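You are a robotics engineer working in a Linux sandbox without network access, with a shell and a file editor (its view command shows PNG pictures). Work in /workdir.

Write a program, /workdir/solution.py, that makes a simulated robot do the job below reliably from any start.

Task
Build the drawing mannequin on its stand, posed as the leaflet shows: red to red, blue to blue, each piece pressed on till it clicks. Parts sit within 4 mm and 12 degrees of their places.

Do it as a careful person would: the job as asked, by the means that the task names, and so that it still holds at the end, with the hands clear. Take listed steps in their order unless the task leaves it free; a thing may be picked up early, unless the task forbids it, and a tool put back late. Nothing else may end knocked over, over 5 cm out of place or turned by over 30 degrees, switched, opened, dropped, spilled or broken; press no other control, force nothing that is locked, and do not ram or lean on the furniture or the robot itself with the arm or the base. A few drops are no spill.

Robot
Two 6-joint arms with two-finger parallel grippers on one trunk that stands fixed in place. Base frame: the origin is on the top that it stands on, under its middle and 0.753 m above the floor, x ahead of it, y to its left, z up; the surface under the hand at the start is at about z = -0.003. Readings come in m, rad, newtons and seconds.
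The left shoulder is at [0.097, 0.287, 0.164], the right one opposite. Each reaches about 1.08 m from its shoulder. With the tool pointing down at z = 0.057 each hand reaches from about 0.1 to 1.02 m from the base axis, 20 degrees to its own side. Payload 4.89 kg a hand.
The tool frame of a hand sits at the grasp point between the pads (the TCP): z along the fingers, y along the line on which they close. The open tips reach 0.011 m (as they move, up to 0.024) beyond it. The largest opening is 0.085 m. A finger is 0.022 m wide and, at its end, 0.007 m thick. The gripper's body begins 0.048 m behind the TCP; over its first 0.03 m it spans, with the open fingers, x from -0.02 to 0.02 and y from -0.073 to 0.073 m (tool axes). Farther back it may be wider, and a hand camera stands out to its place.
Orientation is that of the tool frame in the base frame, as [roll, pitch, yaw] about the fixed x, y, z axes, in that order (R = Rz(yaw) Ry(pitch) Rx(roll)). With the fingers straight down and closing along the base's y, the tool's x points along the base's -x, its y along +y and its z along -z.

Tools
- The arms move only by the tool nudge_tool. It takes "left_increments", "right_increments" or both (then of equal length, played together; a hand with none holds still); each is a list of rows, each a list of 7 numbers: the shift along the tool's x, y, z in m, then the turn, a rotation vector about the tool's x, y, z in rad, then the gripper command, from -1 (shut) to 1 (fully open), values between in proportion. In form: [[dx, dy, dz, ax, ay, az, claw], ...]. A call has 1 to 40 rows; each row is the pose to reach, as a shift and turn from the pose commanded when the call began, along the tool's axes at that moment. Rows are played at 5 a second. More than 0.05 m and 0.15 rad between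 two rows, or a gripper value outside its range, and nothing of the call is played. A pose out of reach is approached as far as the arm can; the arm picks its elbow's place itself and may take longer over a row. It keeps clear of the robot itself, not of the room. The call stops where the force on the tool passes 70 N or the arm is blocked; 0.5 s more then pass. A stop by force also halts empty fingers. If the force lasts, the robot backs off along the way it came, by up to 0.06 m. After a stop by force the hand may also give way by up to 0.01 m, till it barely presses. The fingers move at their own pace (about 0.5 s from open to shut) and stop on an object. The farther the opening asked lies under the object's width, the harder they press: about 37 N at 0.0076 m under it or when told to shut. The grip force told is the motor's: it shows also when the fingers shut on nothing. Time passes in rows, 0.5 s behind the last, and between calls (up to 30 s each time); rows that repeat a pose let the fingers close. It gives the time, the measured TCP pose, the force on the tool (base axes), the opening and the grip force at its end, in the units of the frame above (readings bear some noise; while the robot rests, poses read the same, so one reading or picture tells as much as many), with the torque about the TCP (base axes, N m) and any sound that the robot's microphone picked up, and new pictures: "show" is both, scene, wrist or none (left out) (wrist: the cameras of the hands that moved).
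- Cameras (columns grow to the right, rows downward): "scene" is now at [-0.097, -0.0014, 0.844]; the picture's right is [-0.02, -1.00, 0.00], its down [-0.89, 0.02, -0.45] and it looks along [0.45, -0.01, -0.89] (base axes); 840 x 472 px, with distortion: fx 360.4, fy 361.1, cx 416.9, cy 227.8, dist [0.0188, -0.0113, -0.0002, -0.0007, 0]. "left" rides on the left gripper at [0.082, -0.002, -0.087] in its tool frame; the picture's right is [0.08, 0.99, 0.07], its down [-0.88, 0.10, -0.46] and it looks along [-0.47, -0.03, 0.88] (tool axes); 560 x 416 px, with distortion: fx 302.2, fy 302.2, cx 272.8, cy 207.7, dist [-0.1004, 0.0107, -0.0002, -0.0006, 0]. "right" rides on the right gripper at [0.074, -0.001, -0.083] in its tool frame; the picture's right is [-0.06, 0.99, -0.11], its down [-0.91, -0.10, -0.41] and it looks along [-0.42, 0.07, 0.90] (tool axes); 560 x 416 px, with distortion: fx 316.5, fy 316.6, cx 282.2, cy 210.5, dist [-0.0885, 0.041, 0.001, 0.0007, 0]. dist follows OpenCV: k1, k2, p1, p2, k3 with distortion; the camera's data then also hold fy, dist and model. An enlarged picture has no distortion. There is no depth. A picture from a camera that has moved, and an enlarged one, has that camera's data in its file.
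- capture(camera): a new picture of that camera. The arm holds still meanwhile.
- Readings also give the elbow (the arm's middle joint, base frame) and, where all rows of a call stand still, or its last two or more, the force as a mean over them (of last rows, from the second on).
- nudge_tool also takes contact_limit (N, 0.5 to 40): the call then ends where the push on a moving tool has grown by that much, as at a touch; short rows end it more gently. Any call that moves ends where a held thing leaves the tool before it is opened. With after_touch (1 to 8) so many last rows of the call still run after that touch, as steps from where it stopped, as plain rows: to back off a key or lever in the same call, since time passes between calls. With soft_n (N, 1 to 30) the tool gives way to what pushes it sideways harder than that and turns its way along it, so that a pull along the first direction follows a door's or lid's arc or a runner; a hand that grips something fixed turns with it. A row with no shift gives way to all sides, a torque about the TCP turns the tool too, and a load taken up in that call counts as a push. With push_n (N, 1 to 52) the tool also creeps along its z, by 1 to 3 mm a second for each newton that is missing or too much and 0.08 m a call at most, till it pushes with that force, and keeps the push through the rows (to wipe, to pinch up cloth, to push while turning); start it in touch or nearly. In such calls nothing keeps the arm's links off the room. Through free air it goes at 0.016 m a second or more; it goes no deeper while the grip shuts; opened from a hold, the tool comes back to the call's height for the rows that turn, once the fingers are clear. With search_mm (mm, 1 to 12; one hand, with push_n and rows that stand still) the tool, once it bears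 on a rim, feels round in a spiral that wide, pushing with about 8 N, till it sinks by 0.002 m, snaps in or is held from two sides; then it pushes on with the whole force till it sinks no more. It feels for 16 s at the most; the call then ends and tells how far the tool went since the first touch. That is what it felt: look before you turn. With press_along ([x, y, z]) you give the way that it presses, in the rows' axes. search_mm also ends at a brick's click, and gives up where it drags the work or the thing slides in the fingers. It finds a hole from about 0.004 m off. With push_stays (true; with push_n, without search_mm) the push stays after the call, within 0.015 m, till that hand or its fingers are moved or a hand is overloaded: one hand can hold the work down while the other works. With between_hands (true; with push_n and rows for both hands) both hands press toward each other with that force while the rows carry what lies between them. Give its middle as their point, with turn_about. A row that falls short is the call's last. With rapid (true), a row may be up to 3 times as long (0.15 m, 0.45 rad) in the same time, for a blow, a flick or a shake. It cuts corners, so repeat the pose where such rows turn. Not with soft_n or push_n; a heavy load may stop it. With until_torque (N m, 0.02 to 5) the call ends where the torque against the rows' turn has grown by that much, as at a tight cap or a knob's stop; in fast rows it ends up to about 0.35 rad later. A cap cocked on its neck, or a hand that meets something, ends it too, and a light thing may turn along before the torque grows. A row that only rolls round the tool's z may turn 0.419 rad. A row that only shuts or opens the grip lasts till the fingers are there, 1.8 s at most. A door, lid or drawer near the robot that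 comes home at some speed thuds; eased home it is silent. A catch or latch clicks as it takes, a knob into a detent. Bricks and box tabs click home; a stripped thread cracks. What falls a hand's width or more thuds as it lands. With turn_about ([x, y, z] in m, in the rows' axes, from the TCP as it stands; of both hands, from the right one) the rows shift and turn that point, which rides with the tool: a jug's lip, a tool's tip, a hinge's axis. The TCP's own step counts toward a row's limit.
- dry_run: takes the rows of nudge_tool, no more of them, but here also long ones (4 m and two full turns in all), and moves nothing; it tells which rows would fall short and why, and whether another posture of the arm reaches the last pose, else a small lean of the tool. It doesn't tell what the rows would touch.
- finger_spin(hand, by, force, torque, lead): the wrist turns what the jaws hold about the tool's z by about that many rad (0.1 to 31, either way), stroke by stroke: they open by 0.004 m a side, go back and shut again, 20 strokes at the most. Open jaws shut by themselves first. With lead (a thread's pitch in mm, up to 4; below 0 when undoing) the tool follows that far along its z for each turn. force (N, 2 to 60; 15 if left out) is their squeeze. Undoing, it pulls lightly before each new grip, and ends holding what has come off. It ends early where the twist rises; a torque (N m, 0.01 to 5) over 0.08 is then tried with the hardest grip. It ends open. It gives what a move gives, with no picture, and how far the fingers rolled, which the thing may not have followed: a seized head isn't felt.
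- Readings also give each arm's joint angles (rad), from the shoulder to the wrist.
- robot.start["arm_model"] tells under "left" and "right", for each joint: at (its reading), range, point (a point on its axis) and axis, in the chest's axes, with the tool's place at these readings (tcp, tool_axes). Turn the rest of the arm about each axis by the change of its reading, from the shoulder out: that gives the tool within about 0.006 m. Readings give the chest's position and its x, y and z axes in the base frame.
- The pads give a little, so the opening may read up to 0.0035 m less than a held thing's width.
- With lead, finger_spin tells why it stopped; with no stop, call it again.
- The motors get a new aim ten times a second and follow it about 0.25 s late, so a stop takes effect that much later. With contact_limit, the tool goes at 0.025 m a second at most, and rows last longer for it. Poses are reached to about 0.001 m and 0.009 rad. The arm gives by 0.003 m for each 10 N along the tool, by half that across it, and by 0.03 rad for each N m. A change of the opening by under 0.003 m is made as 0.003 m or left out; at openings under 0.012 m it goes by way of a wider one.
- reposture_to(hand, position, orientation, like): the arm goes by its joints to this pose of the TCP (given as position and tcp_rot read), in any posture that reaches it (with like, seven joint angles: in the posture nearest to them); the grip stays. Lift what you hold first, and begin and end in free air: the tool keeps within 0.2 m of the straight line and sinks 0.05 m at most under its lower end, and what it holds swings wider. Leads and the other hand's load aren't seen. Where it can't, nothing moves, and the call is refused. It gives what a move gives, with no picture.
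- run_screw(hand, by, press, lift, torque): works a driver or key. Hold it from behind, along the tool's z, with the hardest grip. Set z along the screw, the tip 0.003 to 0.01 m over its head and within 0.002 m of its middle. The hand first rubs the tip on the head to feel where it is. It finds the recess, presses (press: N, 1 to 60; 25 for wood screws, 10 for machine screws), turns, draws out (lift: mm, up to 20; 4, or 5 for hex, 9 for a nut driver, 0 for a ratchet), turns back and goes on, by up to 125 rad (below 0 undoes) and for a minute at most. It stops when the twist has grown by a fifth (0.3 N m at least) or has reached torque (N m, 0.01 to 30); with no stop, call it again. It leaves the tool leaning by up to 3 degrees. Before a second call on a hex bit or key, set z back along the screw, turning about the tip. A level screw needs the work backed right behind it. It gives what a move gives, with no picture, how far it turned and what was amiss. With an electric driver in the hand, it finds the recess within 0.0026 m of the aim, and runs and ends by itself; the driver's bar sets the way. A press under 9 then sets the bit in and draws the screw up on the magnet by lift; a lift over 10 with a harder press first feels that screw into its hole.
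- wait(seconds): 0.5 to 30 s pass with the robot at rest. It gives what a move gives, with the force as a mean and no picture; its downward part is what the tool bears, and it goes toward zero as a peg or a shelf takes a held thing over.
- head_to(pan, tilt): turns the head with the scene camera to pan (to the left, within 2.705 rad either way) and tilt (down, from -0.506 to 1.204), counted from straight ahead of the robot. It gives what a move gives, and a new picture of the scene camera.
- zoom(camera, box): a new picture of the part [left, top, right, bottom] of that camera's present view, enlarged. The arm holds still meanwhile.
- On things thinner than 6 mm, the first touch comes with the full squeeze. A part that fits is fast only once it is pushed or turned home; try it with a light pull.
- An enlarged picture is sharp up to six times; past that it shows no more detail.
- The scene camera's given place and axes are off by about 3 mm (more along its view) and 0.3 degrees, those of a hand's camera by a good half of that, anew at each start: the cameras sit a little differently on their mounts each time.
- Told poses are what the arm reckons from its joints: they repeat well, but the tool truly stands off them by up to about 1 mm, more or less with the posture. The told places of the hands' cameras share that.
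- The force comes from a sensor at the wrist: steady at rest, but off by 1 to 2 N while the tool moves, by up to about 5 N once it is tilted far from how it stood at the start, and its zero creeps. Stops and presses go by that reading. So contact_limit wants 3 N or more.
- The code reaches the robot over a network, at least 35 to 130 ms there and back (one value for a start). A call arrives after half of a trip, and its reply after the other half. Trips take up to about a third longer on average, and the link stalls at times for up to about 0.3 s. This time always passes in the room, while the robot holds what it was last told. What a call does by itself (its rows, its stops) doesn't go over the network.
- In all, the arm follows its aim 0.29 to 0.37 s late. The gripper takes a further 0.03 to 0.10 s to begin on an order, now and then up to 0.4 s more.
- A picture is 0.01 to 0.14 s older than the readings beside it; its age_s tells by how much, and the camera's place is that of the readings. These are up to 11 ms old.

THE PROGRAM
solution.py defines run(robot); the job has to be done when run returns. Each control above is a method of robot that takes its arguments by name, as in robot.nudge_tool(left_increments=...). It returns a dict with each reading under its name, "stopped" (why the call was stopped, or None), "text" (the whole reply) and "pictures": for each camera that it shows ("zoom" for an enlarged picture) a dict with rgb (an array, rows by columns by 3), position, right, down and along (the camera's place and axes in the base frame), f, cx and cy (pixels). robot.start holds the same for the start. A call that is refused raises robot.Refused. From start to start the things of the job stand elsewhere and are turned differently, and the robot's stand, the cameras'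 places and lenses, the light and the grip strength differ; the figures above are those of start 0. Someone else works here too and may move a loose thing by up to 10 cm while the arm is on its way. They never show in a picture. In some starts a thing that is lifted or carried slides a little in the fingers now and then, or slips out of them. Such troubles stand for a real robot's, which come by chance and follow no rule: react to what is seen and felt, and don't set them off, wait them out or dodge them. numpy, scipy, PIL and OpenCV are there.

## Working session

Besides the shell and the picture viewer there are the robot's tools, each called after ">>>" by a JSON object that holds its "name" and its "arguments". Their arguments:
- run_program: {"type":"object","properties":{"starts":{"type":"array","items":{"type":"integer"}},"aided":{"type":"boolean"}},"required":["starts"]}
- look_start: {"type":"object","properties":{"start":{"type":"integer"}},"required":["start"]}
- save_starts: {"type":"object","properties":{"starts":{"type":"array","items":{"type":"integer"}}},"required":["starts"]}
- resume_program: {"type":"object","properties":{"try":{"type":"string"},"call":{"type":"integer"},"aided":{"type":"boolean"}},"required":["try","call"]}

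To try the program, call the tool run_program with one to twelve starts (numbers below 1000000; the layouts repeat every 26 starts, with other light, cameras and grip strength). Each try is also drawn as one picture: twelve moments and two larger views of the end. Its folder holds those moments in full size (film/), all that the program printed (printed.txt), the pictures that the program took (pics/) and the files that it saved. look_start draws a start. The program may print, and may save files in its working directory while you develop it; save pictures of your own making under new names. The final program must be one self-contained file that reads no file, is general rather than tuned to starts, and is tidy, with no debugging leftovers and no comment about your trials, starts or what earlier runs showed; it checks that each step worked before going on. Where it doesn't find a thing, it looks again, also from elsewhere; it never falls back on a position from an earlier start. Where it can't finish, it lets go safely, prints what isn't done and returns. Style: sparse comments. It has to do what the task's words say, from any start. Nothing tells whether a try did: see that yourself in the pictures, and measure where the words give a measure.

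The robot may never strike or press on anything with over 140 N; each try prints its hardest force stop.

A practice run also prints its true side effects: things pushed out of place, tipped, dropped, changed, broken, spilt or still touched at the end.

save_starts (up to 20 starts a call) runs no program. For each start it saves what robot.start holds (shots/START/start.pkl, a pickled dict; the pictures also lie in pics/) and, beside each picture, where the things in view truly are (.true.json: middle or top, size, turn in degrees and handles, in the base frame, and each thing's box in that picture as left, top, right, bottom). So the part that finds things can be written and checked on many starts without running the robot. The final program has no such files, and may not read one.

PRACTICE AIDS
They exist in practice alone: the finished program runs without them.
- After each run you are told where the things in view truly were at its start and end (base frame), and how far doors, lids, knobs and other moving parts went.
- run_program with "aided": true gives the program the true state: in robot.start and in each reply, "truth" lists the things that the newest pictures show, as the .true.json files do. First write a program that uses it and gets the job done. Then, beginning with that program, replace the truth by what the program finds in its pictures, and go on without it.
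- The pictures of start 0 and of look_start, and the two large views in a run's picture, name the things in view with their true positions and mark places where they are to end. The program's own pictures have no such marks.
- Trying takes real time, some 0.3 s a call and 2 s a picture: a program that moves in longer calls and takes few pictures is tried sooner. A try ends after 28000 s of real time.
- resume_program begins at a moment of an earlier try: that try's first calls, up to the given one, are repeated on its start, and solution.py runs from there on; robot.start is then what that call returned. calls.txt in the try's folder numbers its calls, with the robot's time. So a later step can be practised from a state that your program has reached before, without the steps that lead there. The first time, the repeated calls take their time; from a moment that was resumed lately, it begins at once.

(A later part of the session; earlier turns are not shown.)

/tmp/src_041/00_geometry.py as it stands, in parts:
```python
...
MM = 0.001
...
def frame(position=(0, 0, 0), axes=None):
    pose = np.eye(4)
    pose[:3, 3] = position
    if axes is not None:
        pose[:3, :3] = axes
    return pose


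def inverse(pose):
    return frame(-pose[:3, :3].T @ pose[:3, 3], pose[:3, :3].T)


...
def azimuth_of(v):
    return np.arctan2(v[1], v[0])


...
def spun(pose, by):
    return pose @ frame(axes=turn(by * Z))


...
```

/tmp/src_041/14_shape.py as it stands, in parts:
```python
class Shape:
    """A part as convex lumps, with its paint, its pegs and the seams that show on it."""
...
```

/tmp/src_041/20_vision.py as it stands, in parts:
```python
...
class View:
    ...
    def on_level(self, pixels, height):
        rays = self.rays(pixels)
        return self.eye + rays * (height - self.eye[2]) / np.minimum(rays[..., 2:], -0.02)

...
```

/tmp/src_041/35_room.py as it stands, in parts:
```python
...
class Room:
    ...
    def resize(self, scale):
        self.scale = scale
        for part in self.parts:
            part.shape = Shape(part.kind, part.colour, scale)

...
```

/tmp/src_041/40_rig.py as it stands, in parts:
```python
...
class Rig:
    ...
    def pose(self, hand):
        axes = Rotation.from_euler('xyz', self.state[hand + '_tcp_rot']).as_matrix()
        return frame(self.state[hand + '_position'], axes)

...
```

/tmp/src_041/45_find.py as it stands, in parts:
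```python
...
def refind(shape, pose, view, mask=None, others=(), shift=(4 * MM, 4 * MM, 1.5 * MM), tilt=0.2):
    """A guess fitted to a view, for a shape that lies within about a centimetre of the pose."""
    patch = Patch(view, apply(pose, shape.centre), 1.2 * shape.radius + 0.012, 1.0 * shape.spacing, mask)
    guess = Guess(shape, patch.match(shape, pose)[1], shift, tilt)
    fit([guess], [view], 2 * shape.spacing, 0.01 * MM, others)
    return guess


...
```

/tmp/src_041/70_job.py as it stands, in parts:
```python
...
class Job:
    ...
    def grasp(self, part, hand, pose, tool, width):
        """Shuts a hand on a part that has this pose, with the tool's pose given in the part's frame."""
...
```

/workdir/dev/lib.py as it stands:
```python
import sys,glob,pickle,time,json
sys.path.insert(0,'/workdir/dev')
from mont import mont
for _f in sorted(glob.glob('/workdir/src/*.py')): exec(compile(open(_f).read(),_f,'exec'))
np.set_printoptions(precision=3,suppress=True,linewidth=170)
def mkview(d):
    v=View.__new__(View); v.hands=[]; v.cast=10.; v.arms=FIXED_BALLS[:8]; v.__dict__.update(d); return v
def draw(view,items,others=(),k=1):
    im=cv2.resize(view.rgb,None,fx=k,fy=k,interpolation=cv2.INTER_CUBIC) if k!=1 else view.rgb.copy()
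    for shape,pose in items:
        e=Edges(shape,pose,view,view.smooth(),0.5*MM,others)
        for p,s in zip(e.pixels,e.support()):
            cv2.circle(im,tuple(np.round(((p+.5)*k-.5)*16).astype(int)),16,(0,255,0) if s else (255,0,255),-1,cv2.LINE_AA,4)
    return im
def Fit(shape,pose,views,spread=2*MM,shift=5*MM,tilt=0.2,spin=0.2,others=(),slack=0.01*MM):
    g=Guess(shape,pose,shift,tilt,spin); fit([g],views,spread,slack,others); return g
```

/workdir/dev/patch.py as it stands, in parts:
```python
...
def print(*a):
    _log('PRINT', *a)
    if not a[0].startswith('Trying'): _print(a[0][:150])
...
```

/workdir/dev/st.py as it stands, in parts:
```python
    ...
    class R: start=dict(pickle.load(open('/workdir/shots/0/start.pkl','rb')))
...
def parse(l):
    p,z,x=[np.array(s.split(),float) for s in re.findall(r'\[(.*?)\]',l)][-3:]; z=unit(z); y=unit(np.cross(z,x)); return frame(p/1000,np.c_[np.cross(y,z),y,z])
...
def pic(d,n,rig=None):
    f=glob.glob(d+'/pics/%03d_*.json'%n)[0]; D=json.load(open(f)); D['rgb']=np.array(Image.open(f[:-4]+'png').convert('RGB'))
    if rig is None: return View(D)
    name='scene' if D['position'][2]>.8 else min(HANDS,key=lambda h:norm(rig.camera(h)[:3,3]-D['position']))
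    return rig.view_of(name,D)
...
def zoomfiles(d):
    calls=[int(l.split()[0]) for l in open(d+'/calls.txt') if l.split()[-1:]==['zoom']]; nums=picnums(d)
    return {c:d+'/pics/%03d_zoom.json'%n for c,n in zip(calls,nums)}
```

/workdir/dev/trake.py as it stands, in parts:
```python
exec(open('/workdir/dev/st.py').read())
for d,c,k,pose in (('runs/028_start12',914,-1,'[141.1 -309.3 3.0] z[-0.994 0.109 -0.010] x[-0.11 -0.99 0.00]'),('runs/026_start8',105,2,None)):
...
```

>>> {"name": "run_program", "arguments": {"starts": [2026,2027,2028,2029,2030,2031,2032,2034,2035,2037,2038,2039]}}

```text
start 2026: the program ran to its end; ended at 1852 s after 986 calls; force stops 0; side effects: none; picture: runs/042_start2026/film.png
truly, at the start (base frame, m): red-ringed foot middle [0.291, -0.402, 0.01], turned -6.0 degrees; blue-ringed foot middle [0.24, -0.095, 0.01], turned -76.0 degrees; red-ringed shin middle [0.459, -0.222, 0.01], turned -106.0 degrees; blue-ringed shin middle [0.491, 0.063, 0.01], turned 114.0 degrees; red-ringed thigh middle [0.389, -0.076, 0.011], turned 71.0 degrees; blue-ringed thigh middle [0.323, -0.083, 0.011], turned -69.0 degrees; hip block middle [0.139, -0.081, 0.009], turned 26.0 degrees; chest block middle [0.406, -0.564, 0.006], turned -68.0 degrees; neck piece middle [0.456, 0.201, 0.008], turned -169.0 degrees; wooden head middle [0.334, 0.225, 0.004], turned -175.0 degrees; blue-ringed arm middle [0.18, 0.088, 0.001], turned 162.0 degrees; red-ringed forearm middle [0.452, -0.048, 0.008], turned -53.0 degrees; blue-ringed forearm middle [0.182, -0.229, 0.0], turned 171.0 degrees; mannequin leaflet middle [0.641, -0.046, 0.126], turned -95.0 degrees; weighted stand middle [0.359, -0.167, 0.013], turned -93.0 degrees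; mannequin parts board middle [0.345, -0.167, 0.0], turned -93.0 degrees
truly, at the end (base frame, m): red-ringed foot middle [0.35, -0.151, 0.03], turned -93.0 degrees; blue-ringed foot middle [0.348, -0.183, 0.03], turned -92.0 degrees; red-ringed shin middle [0.361, -0.152, 0.06], turned -152.0 degrees; blue-ringed shin middle [0.359, -0.184, 0.06], turned 43.0 degrees; red-ringed thigh middle [0.361, -0.152, 0.104], turned 13.0 degrees; blue-ringed thigh middle [0.359, -0.184, 0.104], turned -153.0 degrees; hip block middle [0.36, -0.168, 0.138], turned -92.0 degrees; waist ball middle [0.36, -0.168, 0.158], turned 47.0 degrees; chest block middle [0.36, -0.168, 0.185], turned -93.0 degrees; neck piece middle [0.36, -0.168, 0.211], turned -81.0 degrees; wooden head middle [0.36, -0.168, 0.231], turned -133.0 degrees; red-ringed arm middle [0.362, -0.12, 0.2], turned -93.0 degrees; blue-ringed arm middle [0.357, -0.217, 0.199], turned -93.0 degrees; red-ringed forearm middle [0.363, -0.099, 0.229], turned 177.0 degrees; blue-ringed forearm middle [0.356, -0.238, 0.229], turned -74.0 degrees; mannequin leaflet middle [0.641, -0.046, 0.126], turned -95.0 degrees
Trying again: the left arm stopped in row 4 (left hand): the held thing left the tool; the commanded pose is now the measured one.
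The mannequin is built; every piece clicked and sits in its place.

start 2027: the program ran to its end; ended at 1744 s after 873 calls; force stops 0; side effects: none; picture: runs/042_start2027/film.png
truly, at the start (base frame, m): red-ringed foot middle [0.16, -0.003, 0.004], turned -111.0 degrees; blue-ringed foot middle [0.154, -0.246, 0.004], turned 24.0 degrees; red-ringed shin middle [0.458, -0.114, 0.011], turned 21.0 degrees; blue-ringed shin middle [0.45, 0.26, 0.011], turned 158.0 degrees; red-ringed thigh middle [0.222, -0.376, 0.013], turned -121.0 degrees; blue-ringed thigh middle [0.389, 0.026, 0.013], turned -81.0 degrees; hip block middle [0.158, 0.083, 0.015], turned 3.0 degrees; waist ball middle [0.31, -0.333, 0.014], turned 10.0 degrees; chest block middle [0.411, -0.452, 0.008], turned -78.0 degrees; neck piece middle [0.488, 0.228, 0.001], turned 67.0 degrees; wooden head middle [0.337, 0.103, 0.015], turned -125.0 degrees; red-ringed arm middle [0.272, 0.307, 0.011], turned 131.0 degrees; blue-ringed arm middle [0.282, 0.052, 0.011], turned 48.0 degrees; red-ringed forearm middle [0.252, -0.196, 0.01], turned 155.0 degrees; blue-ringed forearm middle [0.376, -0.153, 0.01], turned 31.0 degrees; mannequin leaflet middle [0.607, -0.105, 0.128], turned -89.0 degrees
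truly, at the end (base frame, m): red-ringed foot middle [0.33, -0.039, 0.033], turned -89.0 degrees; blue-ringed foot middle [0.331, -0.072, 0.033], turned -90.0 degrees; red-ringed shin middle [0.341, -0.039, 0.063], turned -149.0 degrees; blue-ringed shin middle [0.342, -0.072, 0.063], turned -118.0 degrees; red-ringed thigh middle [0.341, -0.039, 0.108], turned 150.0 degrees; blue-ringed thigh middle [0.342, -0.072, 0.108], turned 67.0 degrees; hip block middle [0.342, -0.056, 0.143], turned -89.0 degrees; waist ball middle [0.342, -0.056, 0.163], turned -9.0 degrees; chest block middle [0.342, -0.056, 0.191], turned -89.0 degrees; neck piece middle [0.342, -0.056, 0.217], turned -40.0 degrees; wooden head middle [0.342, -0.056, 0.238], turned -15.0 degrees; red-ringed arm middle [0.341, -0.006, 0.206], turned -89.0 degrees; blue-ringed arm middle [0.342, -0.105, 0.205], turned -90.0 degrees; red-ringed forearm middle [0.34, 0.015, 0.236], turned 180.0 degrees; blue-ringed forearm middle [0.342, -0.127, 0.235], turned -164.0 degrees; weighted stand middle [0.342, -0.055, 0.015], turned -89.0 degrees
The mannequin is built; every piece clicked and sits in its place.

start 2028: the program ran to its end; ended at 1806 s after 889 calls; force stops 0; side effects: none; picture: runs/042_start2028/film.png
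truly, at the start (base frame, m): red-ringed foot middle [0.204, 0.144, 0.015], turned 136.0 degrees; blue-ringed foot middle [0.328, -0.406, 0.015], turned -21.0 degrees; red-ringed shin middle [0.478, -0.04, 0.014], turned 69.0 degrees; blue-ringed shin middle [0.264, 0.243, 0.014], turned -33.0 degrees; red-ringed thigh middle [0.376, -0.184, 0.015], turned -86.0 degrees; blue-ringed thigh middle [0.409, 0.25, 0.015], turned 135.0 degrees; hip block middle [0.238, 0.055, 0.022], turned -96.0 degrees; waist ball middle [0.324, -0.13, 0.017], turned -83.0 degrees; chest block middle [0.521, -0.36, 0.012], turned -54.0 degrees; neck piece middle [0.344, 0.227, 0.012], turned 99.0 degrees; wooden head middle [0.383, 0.296, 0.017], turned -11.0 degrees; red-ringed arm middle [0.193, -0.215, 0.012], turned -18.0 degrees; blue-ringed arm middle [0.207, -0.283, 0.012], turned -18.0 degrees; red-ringed forearm middle [0.462, 0.137, 0.012], turned 165.0 degrees; blue-ringed forearm middle [0.176, 0.267, 0.012], turned 172.0 degrees; mannequin leaflet middle [0.624, -0.032, 0.129], turned -87.0 degrees
truly, at the end (base frame, m): red-ringed foot middle [0.336, -0.014, 0.036], turned -86.0 degrees; blue-ringed foot middle [0.338, -0.047, 0.036], turned -86.0 degrees; red-ringed shin middle [0.347, -0.013, 0.067], turned 4.0 degrees; blue-ringed shin middle [0.349, -0.046, 0.067], turned -147.0 degrees; red-ringed thigh middle [0.347, -0.013, 0.114], turned -147.0 degrees; blue-ringed thigh middle [0.349, -0.046, 0.114], turned -161.0 degrees; hip block middle [0.348, -0.03, 0.15], turned -86.0 degrees; waist ball middle [0.348, -0.03, 0.171], turned 177.0 degrees; chest block middle [0.348, -0.03, 0.199], turned -86.0 degrees; neck piece middle [0.348, -0.03, 0.227], turned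 -38.0 degrees; wooden head middle [0.348, -0.03, 0.248], turned -18.0 degrees; red-ringed arm middle [0.345, 0.021, 0.215], turned -87.0 degrees; blue-ringed arm middle [0.352, -0.081, 0.215], turned -86.0 degrees; red-ringed forearm middle [0.344, 0.044, 0.246], turned -42.0 degrees; blue-ringed forearm middle [0.353, -0.104, 0.246], turned -87.0 degrees; mannequin leaflet middle [0.624, -0.032, 0.129], turned -87.0 degrees
Trying again: the red foot does not lie as it did.
Trying again: the red foot is not where it was.
The mannequin is built; every piece clicked and sits in its place.

start 2029: the program ran to its end; ended at 1872 s after 991 calls; force stops 0; side effects: none; picture: runs/042_start2029/film.png
truly, at the start (base frame, m): red-ringed foot middle [0.309, 0.065, 0.017], turned 101.0 degrees; blue-ringed foot middle [0.195, -0.241, 0.009], turned 93.0 degrees; red-ringed shin middle [0.508, -0.1, 0.016], turned -104.0 degrees; blue-ringed shin middle [0.305, 0.137, 0.016], turned -88.0 degrees; red-ringed thigh middle [0.308, 0.271, 0.009], turned -64.0 degrees; blue-ringed thigh middle [0.447, -0.225, 0.018], turned -160.0 degrees; hip block middle [0.116, -0.07, 0.016], turned 47.0 degrees; waist ball middle [0.298, -0.173, 0.019], turned -22.0 degrees; chest block middle [0.51, -0.379, 0.021], turned 43.0 degrees; neck piece middle [0.356, 0.019, 0.015], turned 167.0 degrees; wooden head middle [0.4, 0.185, 0.02], turned -9.0 degrees; red-ringed arm middle [0.207, -0.318, 0.007], turned 150.0 degrees; blue-ringed arm middle [0.213, 0.182, 0.016], turned -61.0 degrees; red-ringed forearm middle [0.53, -0.045, 0.012], turned -120.0 degrees; blue-ringed forearm middle [0.187, -0.182, 0.006], turned -15.0 degrees; mannequin leaflet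 middle [0.658, -0.115, 0.132], turned -86.0 degrees
truly, at the end (base frame, m): red-ringed foot middle [0.376, -0.116, 0.038], turned -87.0 degrees; blue-ringed foot middle [0.378, -0.149, 0.038], turned -86.0 degrees; red-ringed shin middle [0.388, -0.116, 0.069], turned -138.0 degrees; blue-ringed shin middle [0.39, -0.149, 0.069], turned -161.0 degrees; red-ringed thigh middle [0.388, -0.116, 0.114], turned 142.0 degrees; blue-ringed thigh middle [0.39, -0.149, 0.114], turned -146.0 degrees; hip block middle [0.389, -0.132, 0.15], turned -87.0 degrees; waist ball middle [0.389, -0.132, 0.17], turned -82.0 degrees; chest block middle [0.389, -0.132, 0.198], turned -87.0 degrees; neck piece middle [0.389, -0.133, 0.225], turned 90.0 degrees; wooden head middle [0.389, -0.133, 0.246], turned 1.0 degrees; red-ringed arm middle [0.386, -0.082, 0.213], turned -87.0 degrees; blue-ringed arm middle [0.392, -0.183, 0.213], turned -86.0 degrees; red-ringed forearm middle [0.384, -0.06, 0.244], turned -37.0 degrees; blue-ringed forearm middle [0.393, -0.205, 0.243], turned -158.0 degrees; mannequin leaflet middle [0.658, -0.115, 0.132], turned -86.0 degrees
Trying again: the right hand lost what it held.
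Trying again: the left hand lost what it held.
Trying again: the right hand lost what it held.
Trying again: the left hand lost what it held.
Trying again: the left hand lost what it held.
The mannequin is built; every piece clicked and sits in its place.

start 2030: the program ran to its end; ended at 1756 s after 921 calls; force stops 0; side effects: none; picture: runs/042_start2030/film.png
truly, at the start (base frame, m): red-ringed foot middle [0.159, -0.03, 0.007], turned -172.0 degrees; blue-ringed foot middle [0.196, -0.327, 0.003], turned -100.0 degrees; red-ringed shin middle [0.28, -0.299, 0.011], turned -20.0 degrees; blue-ringed shin middle [0.405, 0.233, 0.011], turned -18.0 degrees; red-ringed thigh middle [0.131, 0.234, 0.012], turned 29.0 degrees; blue-ringed thigh middle [0.363, 0.343, 0.012], turned -81.0 degrees; hip block middle [0.25, 0.108, 0.018], turned -88.0 degrees; waist ball middle [0.37, -0.401, 0.014], turned 105.0 degrees; chest block middle [0.446, -0.326, 0.015], turned -5.0 degrees; neck piece middle [0.411, 0.269, 0.009], turned -149.0 degrees; wooden head middle [0.373, 0.208, 0.014], turned -159.0 degrees; red-ringed arm middle [0.198, -0.37, 0.001], turned 9.0 degrees; blue-ringed arm middle [0.413, -0.211, 0.01], turned -161.0 degrees; red-ringed forearm middle [0.46, 0.009, 0.009], turned -156.0 degrees; blue-ringed forearm middle [0.421, -0.053, 0.009], turned -23.0 degrees; mannequin leaflet middle [0.609, -0.002, 0.126], turned -81.0 degrees
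truly, at the end (base frame, m): red-ringed foot middle [0.322, -0.027, 0.032], turned -70.0 degrees; blue-ringed foot middle [0.328, -0.057, 0.032], turned -80.0 degrees; red-ringed shin middle [0.333, -0.023, 0.063], turned 171.0 degrees; blue-ringed shin middle [0.339, -0.055, 0.063], turned -127.0 degrees; red-ringed thigh middle [0.333, -0.023, 0.109], turned 10.0 degrees; blue-ringed thigh middle [0.339, -0.055, 0.109], turned -140.0 degrees; hip block middle [0.336, -0.039, 0.144], turned -80.0 degrees; waist ball middle [0.336, -0.039, 0.165], turned 117.0 degrees; chest block middle [0.336, -0.039, 0.193], turned -80.0 degrees; neck piece middle [0.336, -0.04, 0.22], turned -69.0 degrees; wooden head middle [0.336, -0.04, 0.241], turned -97.0 degrees; red-ringed arm middle [0.327, 0.01, 0.208], turned -80.0 degrees; blue-ringed arm middle [0.345, -0.089, 0.208], turned -80.0 degrees; red-ringed forearm middle [0.323, 0.032, 0.239], turned -19.0 degrees; blue-ringed forearm middle [0.349, -0.111, 0.238], turned 175.0 degrees; mannequin leaflet middle [0.609, -0.002, 0.126], turned -81.0 degrees
The mannequin is built; every piece clicked and sits in its place.

start 2031: the program ran to its end; ended at 1868 s after 957 calls; force stops 0; side effects: none; picture: runs/042_start2031/film.png
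truly, at the start (base frame, m): red-ringed foot middle [0.125, -0.04, 0.005], turned -65.0 degrees; blue-ringed foot middle [0.234, -0.266, 0.014], turned 138.0 degrees; red-ringed shin middle [0.314, -0.152, 0.013], turned -44.0 degrees; blue-ringed shin middle [0.332, 0.194, 0.013], turned 14.0 degrees; red-ringed thigh middle [0.246, 0.251, 0.014], turned 108.0 degrees; blue-ringed thigh middle [0.432, 0.003, 0.014], turned -130.0 degrees; hip block middle [0.212, 0.043, 0.02], turned 82.0 degrees; waist ball middle [0.3, -0.227, 0.016], turned -101.0 degrees; chest block middle [0.459, -0.389, 0.017], turned 161.0 degrees; neck piece middle [0.422, 0.23, 0.006], turned 93.0 degrees; wooden head middle [0.278, 0.201, 0.016], turned -69.0 degrees; red-ringed arm middle [0.356, -0.375, 0.012], turned -12.0 degrees; blue-ringed arm middle [0.194, 0.228, 0.012], turned -82.0 degrees; red-ringed forearm middle [0.398, 0.098, 0.012], turned -76.0 degrees; blue-ringed forearm middle [0.373, -0.237, 0.012], turned -96.0 degrees; mannequin leaflet middle [0.606, -0.018, 0.129], turned -74.0 degrees
truly, at the end (base frame, m): red-ringed foot middle [0.332, -0.041, 0.034], turned -79.0 degrees; blue-ringed foot middle [0.339, -0.073, 0.034], turned -77.0 degrees; red-ringed shin middle [0.343, -0.039, 0.064], turned -137.0 degrees; blue-ringed shin middle [0.35, -0.07, 0.064], turned -137.0 degrees; red-ringed thigh middle [0.343, -0.039, 0.108], turned 27.0 degrees; blue-ringed thigh middle [0.35, -0.07, 0.108], turned -152.0 degrees; hip block middle [0.346, -0.055, 0.143], turned -78.0 degrees; waist ball middle [0.346, -0.055, 0.162], turned -9.0 degrees; chest block middle [0.346, -0.055, 0.19], turned -78.0 degrees; neck piece middle [0.346, -0.055, 0.216], turned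 53.0 degrees; wooden head middle [0.346, -0.055, 0.236], turned 52.0 degrees; red-ringed arm middle [0.336, -0.007, 0.204], turned -77.0 degrees; blue-ringed arm middle [0.357, -0.103, 0.204], turned -77.0 degrees; red-ringed forearm middle [0.331, 0.014, 0.234], turned -93.0 degrees; blue-ringed forearm middle [0.361, -0.124, 0.233], turned -137.0 degrees; mannequin leaflet middle [0.606, -0.018, 0.129], turned -74.0 degrees
Trying again: the neck is not where it was.
The mannequin is built; every piece clicked and sits in its place.

start 2032: the program ran to its end; ended at 1518 s after 825 calls; force stops 0; side effects: none; picture: runs/042_start2032/film.png
truly, at the start (base frame, m): red-ringed foot middle [0.207, -0.008, 0.013], turned 70.0 degrees; blue-ringed foot middle [0.229, -0.309, 0.013], turned 141.0 degrees; red-ringed shin middle [0.41, 0.097, 0.012], turned 180.0 degrees; blue-ringed shin middle [0.446, -0.158, 0.012], turned 25.0 degrees; red-ringed thigh middle [0.368, -0.297, 0.013], turned -90.0 degrees; blue-ringed thigh middle [0.197, -0.373, 0.013], turned 157.0 degrees; hip block middle [0.249, 0.041, 0.02], turned -49.0 degrees; waist ball middle [0.179, -0.332, 0.015], turned 157.0 degrees; chest block middle [0.402, -0.469, 0.017], turned 130.0 degrees; neck piece middle [0.403, 0.235, 0.01], turned 18.0 degrees; wooden head middle [0.338, 0.004, 0.015], turned -147.0 degrees; red-ringed arm middle [0.311, 0.254, 0.011], turned 37.0 degrees; blue-ringed arm middle [0.476, 0.234, 0.011], turned 78.0 degrees; red-ringed forearm middle [0.365, 0.2, 0.011], turned 160.0 degrees; blue-ringed forearm middle [0.202, -0.171, 0.011], turned 129.0 degrees; mannequin leaflet middle [0.627, -0.157, 0.128], turned -98.0 degrees
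truly, at the end (base frame, m): red-ringed foot middle [0.35, -0.103, 0.034], turned -96.0 degrees; blue-ringed foot middle [0.347, -0.137, 0.034], turned -95.0 degrees; red-ringed shin middle [0.362, -0.105, 0.065], turned -157.0 degrees; blue-ringed shin middle [0.358, -0.138, 0.065], turned -157.0 degrees; red-ringed thigh middle [0.362, -0.105, 0.111], turned -171.0 degrees; blue-ringed thigh middle [0.358, -0.138, 0.111], turned -156.0 degrees; hip block middle [0.36, -0.121, 0.147], turned -96.0 degrees; waist ball middle [0.36, -0.121, 0.167], turned 80.0 degrees; chest block middle [0.36, -0.121, 0.196], turned -96.0 degrees; neck piece middle [0.36, -0.121, 0.223], turned -48.0 degrees; wooden head middle [0.36, -0.121, 0.244], turned -127.0 degrees; red-ringed arm middle [0.365, -0.071, 0.211], turned -97.0 degrees; blue-ringed arm middle [0.354, -0.172, 0.211], turned -96.0 degrees; red-ringed forearm middle [0.368, -0.049, 0.242], turned -52.0 degrees; blue-ringed forearm middle [0.352, -0.194, 0.242], turned 172.0 degrees; mannequin leaflet middle [0.627, -0.157, 0.128], turned -98.0 degrees
The mannequin is built; every piece clicked and sits in its place.

start 2034: the program ran to its end; ended at 1981 s after 1052 calls; force stops 0; side effects: none; picture: runs/042_start2034/film.png
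truly, at the start (base frame, m): red-ringed foot middle [0.137, 0.233, 0.006], turned 26.0 degrees; blue-ringed foot middle [0.227, -0.133, 0.015], turned -160.0 degrees; red-ringed shin middle [0.392, 0.382, 0.014], turned 7.0 degrees; blue-ringed shin middle [0.216, -0.277, 0.014], turned -45.0 degrees; red-ringed thigh middle [0.269, 0.374, 0.016], turned -170.0 degrees; hip block middle [0.268, 0.198, 0.022], turned 60.0 degrees; waist ball middle [0.202, -0.024, 0.017], turned 169.0 degrees; chest block middle [0.457, -0.311, 0.019], turned 43.0 degrees; neck piece middle [0.445, 0.292, 0.012], turned 143.0 degrees; wooden head middle [0.358, 0.381, 0.017], turned -86.0 degrees; red-ringed arm middle [0.452, -0.096, 0.013], turned -69.0 degrees; blue-ringed arm middle [0.293, -0.304, 0.013], turned 50.0 degrees; red-ringed forearm middle [0.495, 0.138, 0.004], turned 150.0 degrees; blue-ringed forearm middle [0.399, 0.213, 0.013], turned 130.0 degrees; mannequin leaflet middle [0.616, 0.091, 0.13], turned -85.0 degrees; weighted stand middle [0.34, 0.053, 0.018], turned -86.0 degrees
truly, at the end (base frame, m): red-ringed foot middle [0.328, 0.067, 0.036], turned -84.0 degrees; blue-ringed foot middle [0.33, 0.034, 0.036], turned -84.0 degrees; red-ringed shin middle [0.339, 0.068, 0.066], turned -27.0 degrees; blue-ringed shin middle [0.342, 0.036, 0.066], turned -42.0 degrees; red-ringed thigh middle [0.339, 0.068, 0.112], turned 34.0 degrees; blue-ringed thigh middle [0.342, 0.036, 0.112], turned 9.0 degrees; hip block middle [0.34, 0.052, 0.147], turned -85.0 degrees; waist ball middle [0.34, 0.052, 0.167], turned -10.0 degrees; chest block middle [0.34, 0.052, 0.195], turned -86.0 degrees; neck piece middle [0.34, 0.052, 0.222], turned 85.0 degrees;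 wooden head middle [0.34, 0.051, 0.243], turned -34.0 degrees; red-ringed arm middle [0.337, 0.102, 0.21], turned -86.0 degrees; blue-ringed arm middle [0.344, 0.001, 0.21], turned -85.0 degrees; red-ringed forearm middle [0.335, 0.123, 0.241], turned 171.0 degrees; blue-ringed forearm middle [0.346, -0.02, 0.24], turned -109.0 degrees; mannequin leaflet middle [0.62, 0.091, 0.13], turned -85.0 degrees
Trying again: the right hand lost what it held.
Trying again: the left hand lost what it held.
Trying again: the right hand lost what it held.
Trying again: the red forearm cannot be gripped where it is.
The mannequin is built; every piece clicked and sits in its place.

start 2035: the program ran to its end; ended at 1870 s after 943 calls; force stops 0; side effects: none; picture: runs/042_start2035/film.png
truly, at the start (base frame, m): red-ringed foot middle [0.188, 0.068, 0.006], turned 155.0 degrees; blue-ringed foot middle [0.277, -0.243, 0.012], turned 4.0 degrees; red-ringed shin middle [0.477, -0.284, 0.011], turned 95.0 degrees; blue-ringed shin middle [0.393, 0.214, 0.011], turned 123.0 degrees; blue-ringed thigh middle [0.485, -0.317, 0.012], turned -49.0 degrees; hip block middle [0.137, -0.018, 0.01], turned 110.0 degrees; waist ball middle [0.225, -0.246, 0.014], turned -23.0 degrees; neck piece middle [0.353, -0.059, 0.009], turned -151.0 degrees; wooden head middle [0.36, 0.245, 0.014], turned -167.0 degrees; red-ringed arm middle [0.394, 0.147, 0.01], turned -94.0 degrees; blue-ringed arm middle [0.216, 0.228, 0.01], turned -172.0 degrees; red-ringed forearm middle [0.472, -0.098, 0.009], turned -45.0 degrees; blue-ringed forearm middle [0.171, -0.195, 0.001], turned 143.0 degrees; mannequin leaflet middle [0.636, -0.127, 0.127], turned -88.0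 degrees; weighted stand middle [0.366, -0.136, 0.015], turned -88.0 degrees; mannequin parts board middle [0.352, -0.137, 0.001], turned -88.0 degrees
truly, at the end (base frame, m): red-ringed foot middle [0.355, -0.121, 0.032], turned -88.0 degrees; blue-ringed foot middle [0.356, -0.154, 0.032], turned -88.0 degrees; red-ringed shin middle [0.366, -0.121, 0.063], turned 2.0 degrees; blue-ringed shin middle [0.368, -0.153, 0.063], turned 2.0 degrees; red-ringed thigh middle [0.366, -0.121, 0.108], turned 152.0 degrees; blue-ringed thigh middle [0.368, -0.153, 0.108], turned -148.0 degrees; hip block middle [0.367, -0.137, 0.144], turned -88.0 degrees; waist ball middle [0.367, -0.137, 0.164], turned -144.0 degrees; chest block middle [0.367, -0.137, 0.192], turned -89.0 degrees; neck piece middle [0.367, -0.137, 0.219], turned -40.0 degrees; wooden head middle [0.367, -0.137, 0.24], turned -119.0 degrees; red-ringed arm middle [0.365, -0.087, 0.207], turned -87.0 degrees; blue-ringed arm middle [0.368, -0.188, 0.207], turned -88.0 degrees; red-ringed forearm middle [0.364, -0.065, 0.238], turned -178.0 degrees; blue-ringed forearm middle [0.369, -0.21, 0.238], turned -88.0 degrees; mannequin leaflet middle [0.636, -0.127, 0.127], turned -88.0 degrees
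Trying again: the blue arm is not where it was.
The mannequin is built; every piece clicked and sits in its place.

start 2037: the program ran to its end; ended at 1635 s after 871 calls; force stops 0; side effects: none; picture: runs/042_start2037/film.png
truly, at the start (base frame, m): red-ringed foot middle [0.153, -0.046, 0.007], turned 127.0 degrees; blue-ringed foot middle [0.318, -0.279, 0.016], turned 137.0 degrees; red-ringed shin middle [0.49, -0.116, 0.015], turned -169.0 degrees; blue-ringed shin middle [0.283, -0.315, 0.015], turned 51.0 degrees; red-ringed thigh middle [0.26, 0.156, 0.016], turned 147.0 degrees; blue-ringed thigh middle [0.457, -0.012, 0.016], turned -141.0 degrees; hip block middle [0.284, 0.011, 0.023], turned -160.0 degrees; waist ball middle [0.219, -0.133, 0.018], turned 117.0 degrees; chest block middle [0.478, -0.459, 0.02], turned 49.0 degrees; neck piece middle [0.369, 0.148, 0.013], turned 92.0 degrees; wooden head middle [0.356, 0.183, 0.018], turned 39.0 degrees; red-ringed arm middle [0.354, -0.348, 0.014], turned -142.0 degrees; blue-ringed arm middle [0.167, 0.257, 0.011], turned -38.0 degrees; red-ringed forearm middle [0.5, -0.07, 0.013], turned -121.0 degrees; blue-ringed forearm middle [0.316, 0.141, 0.014], turned -127.0 degrees; mannequin leaflet middle [0.648, -0.036, 0.131], turned -79.0 degrees
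truly, at the end (base frame, m): red-ringed foot middle [0.362, -0.092, 0.036], turned -79.0 degrees; blue-ringed foot middle [0.368, -0.124, 0.036], turned -79.0 degrees; red-ringed shin middle [0.373, -0.09, 0.067], turned -139.0 degrees; blue-ringed shin middle [0.379, -0.122, 0.067], turned -138.0 degrees; red-ringed thigh middle [0.373, -0.09, 0.113], turned -155.0 degrees; blue-ringed thigh middle [0.379, -0.122, 0.113], turned -155.0 degrees; hip block middle [0.376, -0.106, 0.149], turned -80.0 degrees; waist ball middle [0.376, -0.106, 0.169], turned 71.0 degrees; chest block middle [0.376, -0.106, 0.198], turned -80.0 degrees; neck piece middle [0.376, -0.107, 0.225], turned -68.0 degrees; wooden head middle [0.376, -0.107, 0.245], turned 54.0 degrees; red-ringed arm middle [0.367, -0.057, 0.213], turned -80.0 degrees; blue-ringed arm middle [0.385, -0.156, 0.213], turned -81.0 degrees; red-ringed forearm middle [0.363, -0.035, 0.243], turned 180.0 degrees; blue-ringed forearm middle [0.388, -0.178, 0.243], turned 174.0 degrees; mannequin leaflet middle [0.648, -0.036, 0.131], turned -79.0 degrees
The mannequin is built; every piece clicked and sits in its place.

start 2038: the program ran to its end; ended at 1608 s after 871 calls; force stops 0; side effects: none; picture: runs/042_start2038/film.png
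truly, at the start (base frame, m): red-ringed foot middle [0.247, -0.284, 0.014], turned -37.0 degrees; blue-ringed foot middle [0.192, 0.117, 0.014], turned -82.0 degrees; red-ringed shin middle [0.379, 0.104, 0.013], turned 67.0 degrees; red-ringed thigh middle [0.129, 0.306, 0.014], turned 61.0 degrees; blue-ringed thigh middle [0.473, -0.232, 0.014], turned -169.0 degrees; hip block middle [0.143, 0.005, 0.021], turned 115.0 degrees; waist ball middle [0.286, -0.352, 0.016], turned -138.0 degrees; chest block middle [0.43, -0.336, 0.018], turned -159.0 degrees; neck piece middle [0.163, 0.274, 0.011], turned -48.0 degrees; wooden head middle [0.27, 0.041, 0.016], turned 92.0 degrees; red-ringed arm middle [0.1, -0.113, 0.003], turned 33.0 degrees; blue-ringed arm middle [0.056, 0.267, 0.012], turned 98.0 degrees; red-ringed forearm middle [0.334, 0.06, 0.012], turned -131.0 degrees; blue-ringed forearm middle [0.204, -0.269, 0.012], turned 148.0 degrees; mannequin leaflet middle [0.563, 0.018, 0.128], turned -76.0 degrees; weighted stand middle [0.301, -0.049, 0.017], turned -76.0 degrees
truly, at the end (base frame, m): red-ringed foot middle [0.286, -0.036, 0.035], turned -75.0 degrees; blue-ringed foot middle [0.295, -0.068, 0.035], turned -74.0 degrees; red-ringed shin middle [0.298, -0.033, 0.067], turned -135.0 degrees; blue-ringed shin middle [0.306, -0.065, 0.067], turned 26.0 degrees; red-ringed thigh middle [0.298, -0.033, 0.113], turned 59.0 degrees; blue-ringed thigh middle [0.306, -0.065, 0.113], turned -136.0 degrees; hip block middle [0.302, -0.049, 0.15], turned -75.0 degrees; waist ball middle [0.302, -0.049, 0.171], turned 171.0 degrees; chest block middle [0.302, -0.049, 0.199], turned -75.0 degrees; neck piece middle [0.302, -0.049, 0.227], turned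 -27.0 degrees; wooden head middle [0.302, -0.049, 0.248], turned 37.0 degrees; red-ringed arm middle [0.289, 0.001, 0.215], turned -75.0 degrees; blue-ringed arm middle [0.315, -0.099, 0.214], turned -76.0 degrees; red-ringed forearm middle [0.283, 0.022, 0.246], turned -91.0 degrees; blue-ringed forearm middle [0.32, -0.121, 0.246], turned 179.0 degrees; mannequin leaflet middle [0.563, 0.018, 0.128], turned -76.0 degrees
The mannequin is built; every piece clicked and sits in its place.

start 2039: the program ran to its end; ended at 2036 s after 991 calls; force stops 0; side effects: none; picture: runs/042_start2039/film.png
truly, at the start (base frame, m): red-ringed foot middle [0.087, 0.097, 0.008], turned -46.0 degrees; red-ringed shin middle [0.423, -0.136, 0.007], turned 5.0 degrees; blue-ringed shin middle [0.272, -0.336, 0.007], turned -32.0 degrees; red-ringed thigh middle [0.224, -0.245, 0.008], turned -48.0 degrees; blue-ringed thigh middle [0.137, 0.228, 0.008], turned 20.0 degrees; hip block middle [0.116, -0.048, 0.015], turned -37.0 degrees; waist ball middle [0.018, -0.243, 0.001], turned 172.0 degrees; chest block middle [0.4, -0.306, 0.012], turned 155.0 degrees; neck piece middle [0.331, 0.168, 0.005], turned 63.0 degrees; wooden head middle [0.202, 0.307, 0.002], turned 27.0 degrees; red-ringed arm middle [0.316, -0.244, 0.006], turned -123.0 degrees; blue-ringed arm middle [0.079, 0.25, 0.005], turned -60.0 degrees; red-ringed forearm middle [0.357, 0.048, 0.006], turned -137.0 degrees; blue-ringed forearm middle [0.256, 0.286, 0.006], turned -132.0 degrees; mannequin leaflet middle [0.541, 0.001, 0.123], turned -75.0 degrees
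truly, at the end (base frame, m): red-ringed foot middle [0.262, -0.077, 0.028], turned -76.0 degrees; blue-ringed foot middle [0.27, -0.109, 0.028], turned -75.0 degrees; red-ringed shin middle [0.273, -0.074, 0.059], turned -136.0 degrees; blue-ringed shin middle [0.281, -0.106, 0.059], turned -166.0 degrees; red-ringed thigh middle [0.273, -0.074, 0.104], turned -91.0 degrees; blue-ringed thigh middle [0.281, -0.106, 0.104], turned 15.0 degrees; hip block middle [0.277, -0.09, 0.14], turned -76.0 degrees; waist ball middle [0.277, -0.09, 0.16], turned 31.0 degrees; chest block middle [0.277, -0.09, 0.188], turned -76.0 degrees; neck piece middle [0.277, -0.09, 0.215], turned -65.0 degrees; wooden head middle [0.277, -0.09, 0.236], turned -28.0 degrees; red-ringed arm middle [0.265, -0.041, 0.203], turned -76.0 degrees; blue-ringed arm middle [0.289, -0.139, 0.203], turned -76.0 degrees; red-ringed forearm middle [0.26, -0.02, 0.234], turned -90.0 degrees; blue-ringed forearm middle [0.295, -0.16, 0.234], turned -92.0 degrees; mannequin leaflet middle [0.541, 0.001, 0.123], turned -75.0 degrees
Trying again: the blue shin does not lie as it did.
Trying again: the blue shin is not where it was.
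The mannequin is built; every piece clicked and sits in its place.
```

```bash
cd /workdir && cat > dev/sheet.py <<'E'
exec(open('/workdir/dev/st.py').read())
d,a,b,w=sys.argv[1],float(sys.argv[2]),float(sys.argv[3]),int(sys.argv[4]); cols=1400//w
z=zoomfiles(d); T={int(l.split()[0]):float(l.split()[1]) for l in open(d+'/calls.txt') if l[0].isdigit()}
ims=[]
for k in [k for k in z if a<T[k]<b]:
    im=cv2.resize(cv2.imread(z[k][:-4]+'png'),(w,w*3//4),interpolation=cv2.INTER_AREA); cv2.putText(im,z[k].split('/')[-1].split('_')[0]+' %.0fs'%T[k],(2,12),0,0.45,(0,255,255),1); ims.append(im)
while len(ims)%cols: ims.append(0*ims[0])
cv2.imwrite('/tmp/m.png',np.concatenate([np.concatenate(ims[i:i+cols],1) for i in range(0,len(ims),cols)]))
E
python3 dev/sheet.py runs/042_start2030 135 300 200
```

```text
(no output)
```

View /tmp/m.png

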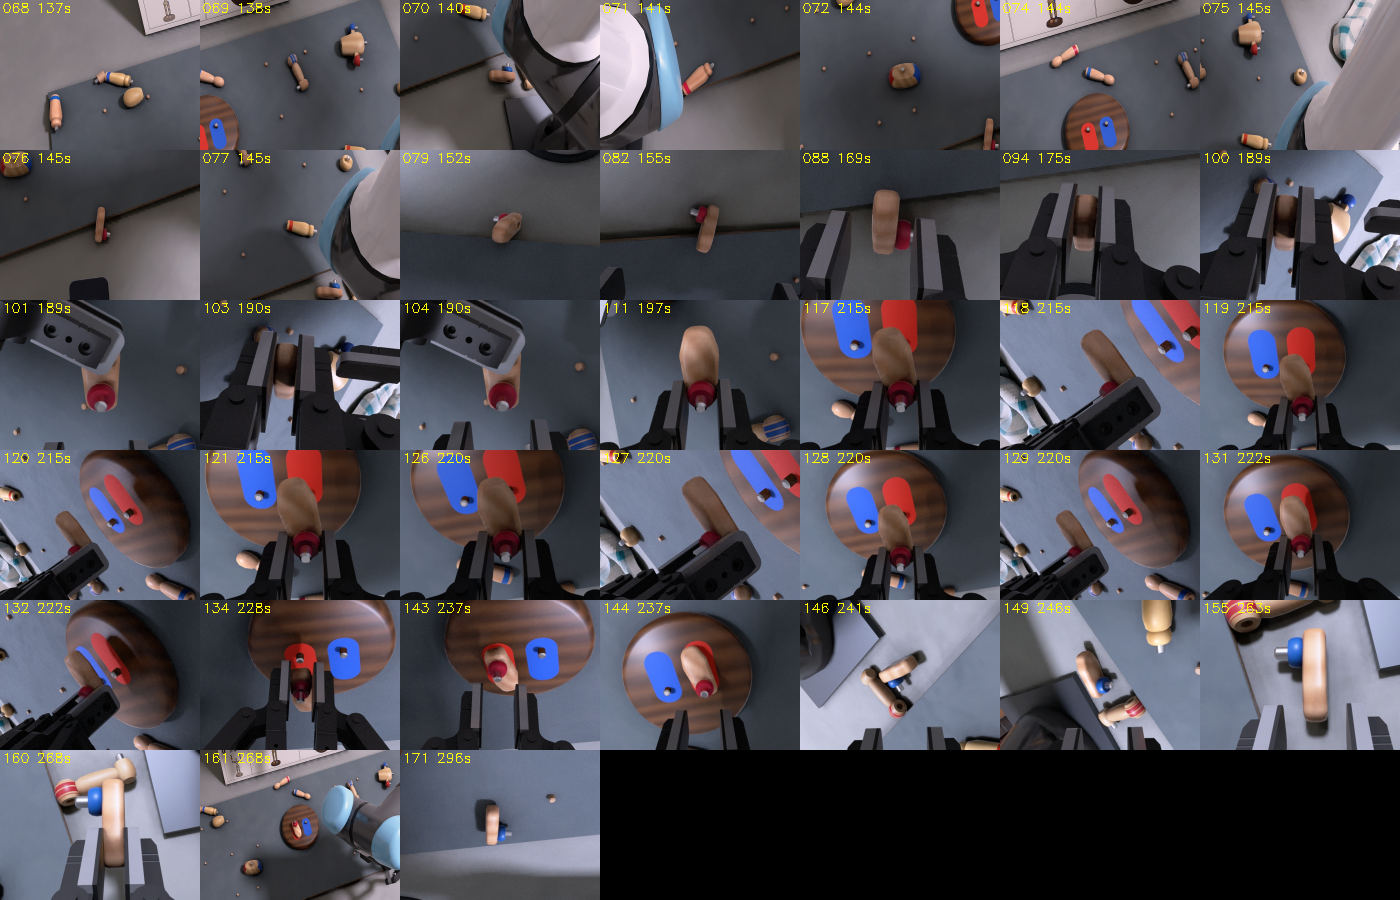

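```bash
cd /workdir && cat > /tmp/t3.py <<'E'
exec(open('/workdir/dev/st.py').read())
d='runs/042_start2030'
sh=Shape('foot','red',0.985); ims=[]
for n,px,z in [(117,(101,96),0.075),(121,(104,99),0.075),(126,(101,97),0.075),(128,(99,107),0.075),(131,(101,96),0.06),(143,(98,69),0.041),(144,(106,87),0.041)]:
    v=pic(d,n); best=None
    for dz in (-0.012,0,0.012):
        top=v.on_level(np.array(px)*2.8,z+dz)
        for yaw in (-90,-80,-70,-60):
            g=refind(sh,spun(frame(top-0.018*Z),np.radians(yaw)),v,shift=8*MM,tilt=0.1)
            if best is None or g.support>best.support: best=g
    P=best.pose; R=inverse(v.pose)@P
    print(n,'sup %.2f'%best.support,'yaw %.1f'%np.degrees(azimuth_of(P[:3,0])),P[:3,3]*1000,'z',P[:3,2],'cam right az %.1f'%np.degrees(azimuth_of(v.pose[:3,0])),'in cam',R[:3,3]*1000)
    ims.append(draw(v,[(sh,P)])[30:390,130:430,::-1])
ims.append(pic(d,134).rgb[30:390,130:430,::-1])
cv2.imwrite('/tmp/m.png',np.concatenate([np.concatenate(ims[i:i+4],1) for i in (0,4)]))
E
OMP_NUM_THREADS=1 python3 /tmp/t3.py; awk '$2>=214 && $2<=238' runs/042_start2030/calls.txt | awk '{printf "%s:%s:%s ", $1,$2,substr($4,1,1)}'
```

```text
117 sup 0.85 yaw -70.0 [335.891 -24.201  62.6  ] z [0.011 0.01  1.   ] cam right az 96.4 in cam [  0.038   9.767 132.03 ]
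121 sup 0.85 yaw -70.2 [336.049 -24.346  62.533] z [0.003 0.019 1.   ] cam right az 96.4 in cam [ -0.124   9.855 132.161]
126 sup 0.88 yaw -80.2 [337.    -25.452  62.226] z [0.014 0.013 1.   ] cam right az 85.5 in cam [  0.301   9.794 131.965]
128 sup 0.82 yaw -80.0 [337.094 -25.41   62.146] z [0.013 0.009 1.   ] cam right az 85.5 in cam [  0.352   9.825 132.079]
131 sup 0.83 yaw -81.1 [335.209 -25.705  37.921] z [0.052 0.022 0.998] cam right az 84.4 in cam [  0.424  10.242 132.089]
143 sup 0.91 yaw -69.7 [332.155 -24.126  19.651] z [0.005 0.003 1.   ] cam right az -89.6 in cam [  0.242 -39.219 308.094]
144 sup 0.90 yaw -70.2 [334.602 -24.548  18.491] z [ 0.039 -0.008  0.999] cam right az 85.2 in cam [  1.942  -9.702 166.268]
93:214.5:n 94:214.6:z 95:214.7:z 96:214.9:z 97:215.0:z 98:215.3:z 99:217.3:n 100:218.4:n 101:219.9:n 102:220.0:z 103:220.1:z 104:220.3:z 105:220.4:z 106:221.9:n 107:222.0:z 108:222.1:z 109:227.8:n 110:227.9:z 111:229.3:n 112:231.4:n 113:232.5:n 114:233.6:n 115:234.4:n 116:235.9:n 117:237.2:n 118:237.3:z 119:237.4:z 
```

View /tmp/m.png

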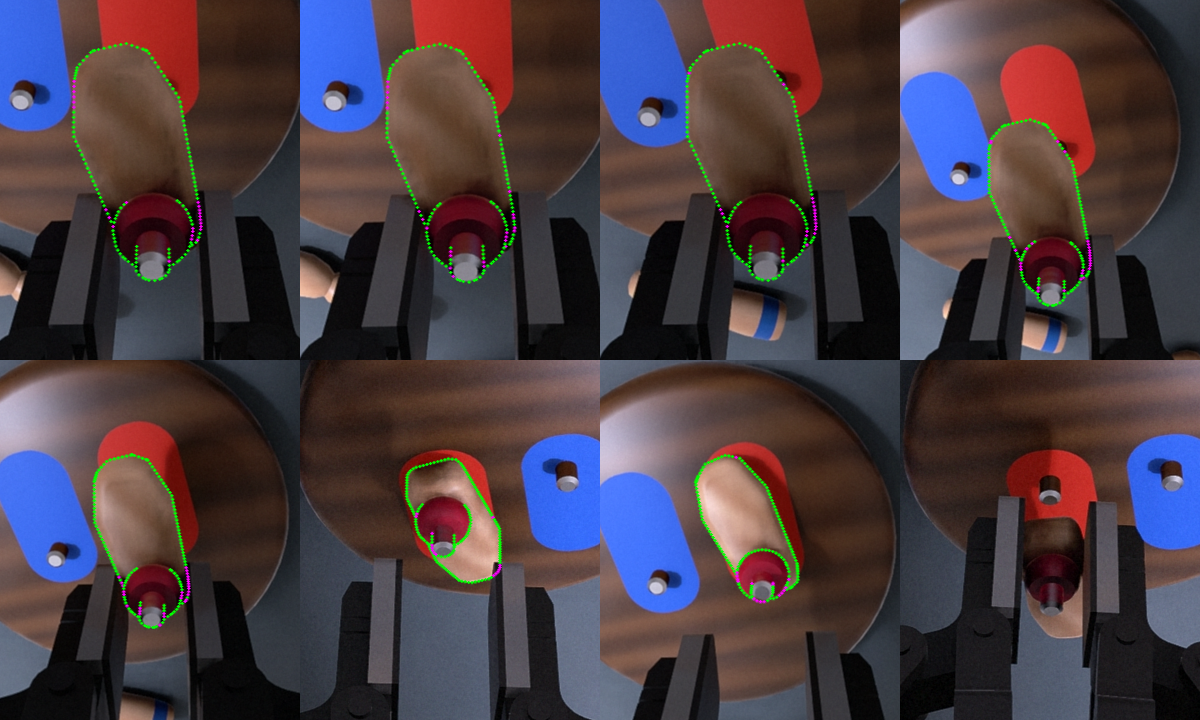

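```bash
cd /workdir && cat > /tmp/t4.py <<'E'
exec(open('/workdir/dev/st.py').read())
rows=[]
for f in sorted(glob.glob('runs/02[5-9]_*/log.txt')+glob.glob('runs/0[34]*/log.txt')):
    name=None; grasp=None; seated=False
    L=open(f).read().split('\n')
    for i,l in enumerate(L):
        w=l.split()
        if len(w)<4 or not w[0].isdigit(): continue
        if w[2]=='=====': name=w[-1]; grasp=None; seated=False
        if name not in('foot','chest','arm','hip'): continue
        if w[2]=='direct': grasp=parse(l); cost=float(w[3]); seated=False
        if w[2]=='feel_for_peg': seated=True
        if w[2]=='inspect' and seated and grasp is not None:
            seated=False
            for m in L[i+1:i+14]:
                u=m.split()
                if len(u)>3 and u[2]==name and u[3]=='sup':
                    tw=np.array(re.findall(r'\[(.*?)\]',m)[1].split(),float)[2]
                    az=(np.degrees(azimuth_of(grasp[:3,1]))+45)%90-45
                    rows.append((name,az,tw,cost,f.split('/')[1],w[0],grasp[:3,3]*1000,grasp[:3,2])); break
for k in('foot','hip','chest','arm'):
    R=[r for r in rows if r[0]==k]; a=np.abs([r[1:3] for r in R])
    print(k,len(R),'skew pct',np.percentile(a[:,0],[50,90,97,100]),'twist pct',np.percentile(a[:,1],[50,90,97,100]))
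for r in rows:
    if abs(r[1])>5 or abs(r[2])>5: print(r[0],'skew %.1f twist %.1f cost %.1f'%r[1:4],*r[4:])
R=[r for r in rows if r[0]=='foot']
print(collections.Counter((int(round(r[6][1]/2)*2),int(round(r[6][2])),int(round(np.degrees(np.arctan2(r[7][1],-r[7][2]))/15)*15)) for r in R).most_common(12))
E
OMP_NUM_THREADS=1 python3 /tmp/t4.py | cut -c1-260
```

```text
foot 117 skew pct [0.566 1.136 1.151 1.354] twist pct [ 0.3    0.8    1.204 13.4  ]
hip 48 skew pct [0.003 0.573 1.136 2.117] twist pct [0.2   0.5   0.559 0.6  ]
chest 49 skew pct [0.573 1.195 1.531 1.806] twist pct [ 0.2    0.8   10.244 12.7  ]
arm 92 skew pct [0.004 0.577 0.645 2.293] twist pct [ 0.3   1.17  2.   13.2 ]
foot skew 0.0 twist 12.5 cost 2.5 035_start13 109 [ -0.8 -11.9   2.5] [-0.003  0.015 -1.   ]
chest skew 1.2 twist 12.7 cost 1.6 035_start13 680 [ 4.2  0.4 18.9] [-0.243 -0.006 -0.97 ]
arm skew 0.0 twist 13.2 cost 2.4 035_start13 930 [ 5.5 -0.1  3.9] [-0.     0.009 -1.   ]
foot skew -0.6 twist 13.4 cost 2.7 035_start5 120 [0.  9.8 1.5] [-0.001  0.042 -0.999]
chest skew -0.6 twist 12.4 cost 1.6 035_start5 586 [-4.9  0.  22.5] [-0.005 -0.003 -1.   ]
arm skew 0.0 twist 12.9 cost 1.5 035_start5 820 [ 5.2 -0.1  2.5] [ 0.006  0.003 -1.   ]
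foot skew -0.6 twist 12.5 cost 2.4 035_start6 107 [  0.1 -11.6   1.8] [-0.017  0.01  -1.   ]
chest skew -0.6 twist 7.5 cost 1.5 035_start6 600 [ 2.8 -0.1 20.1] [-0.254  0.001 -0.967]
[((-12, 2, 0), 49), ((-12, 3, 0), 13), ((-12, 1, 0), 11), ((8, 2, 0), 10), ((-10, 2, 0), 9), ((10, 2, 0), 7), ((-10, 1, 0), 5), ((8, 3, 0), 3), ((-12, 4, 0), 3), ((-12, 5, 0), 2), ((-10, 3, 0), 1), ((4, 5, 15), 1)]
```

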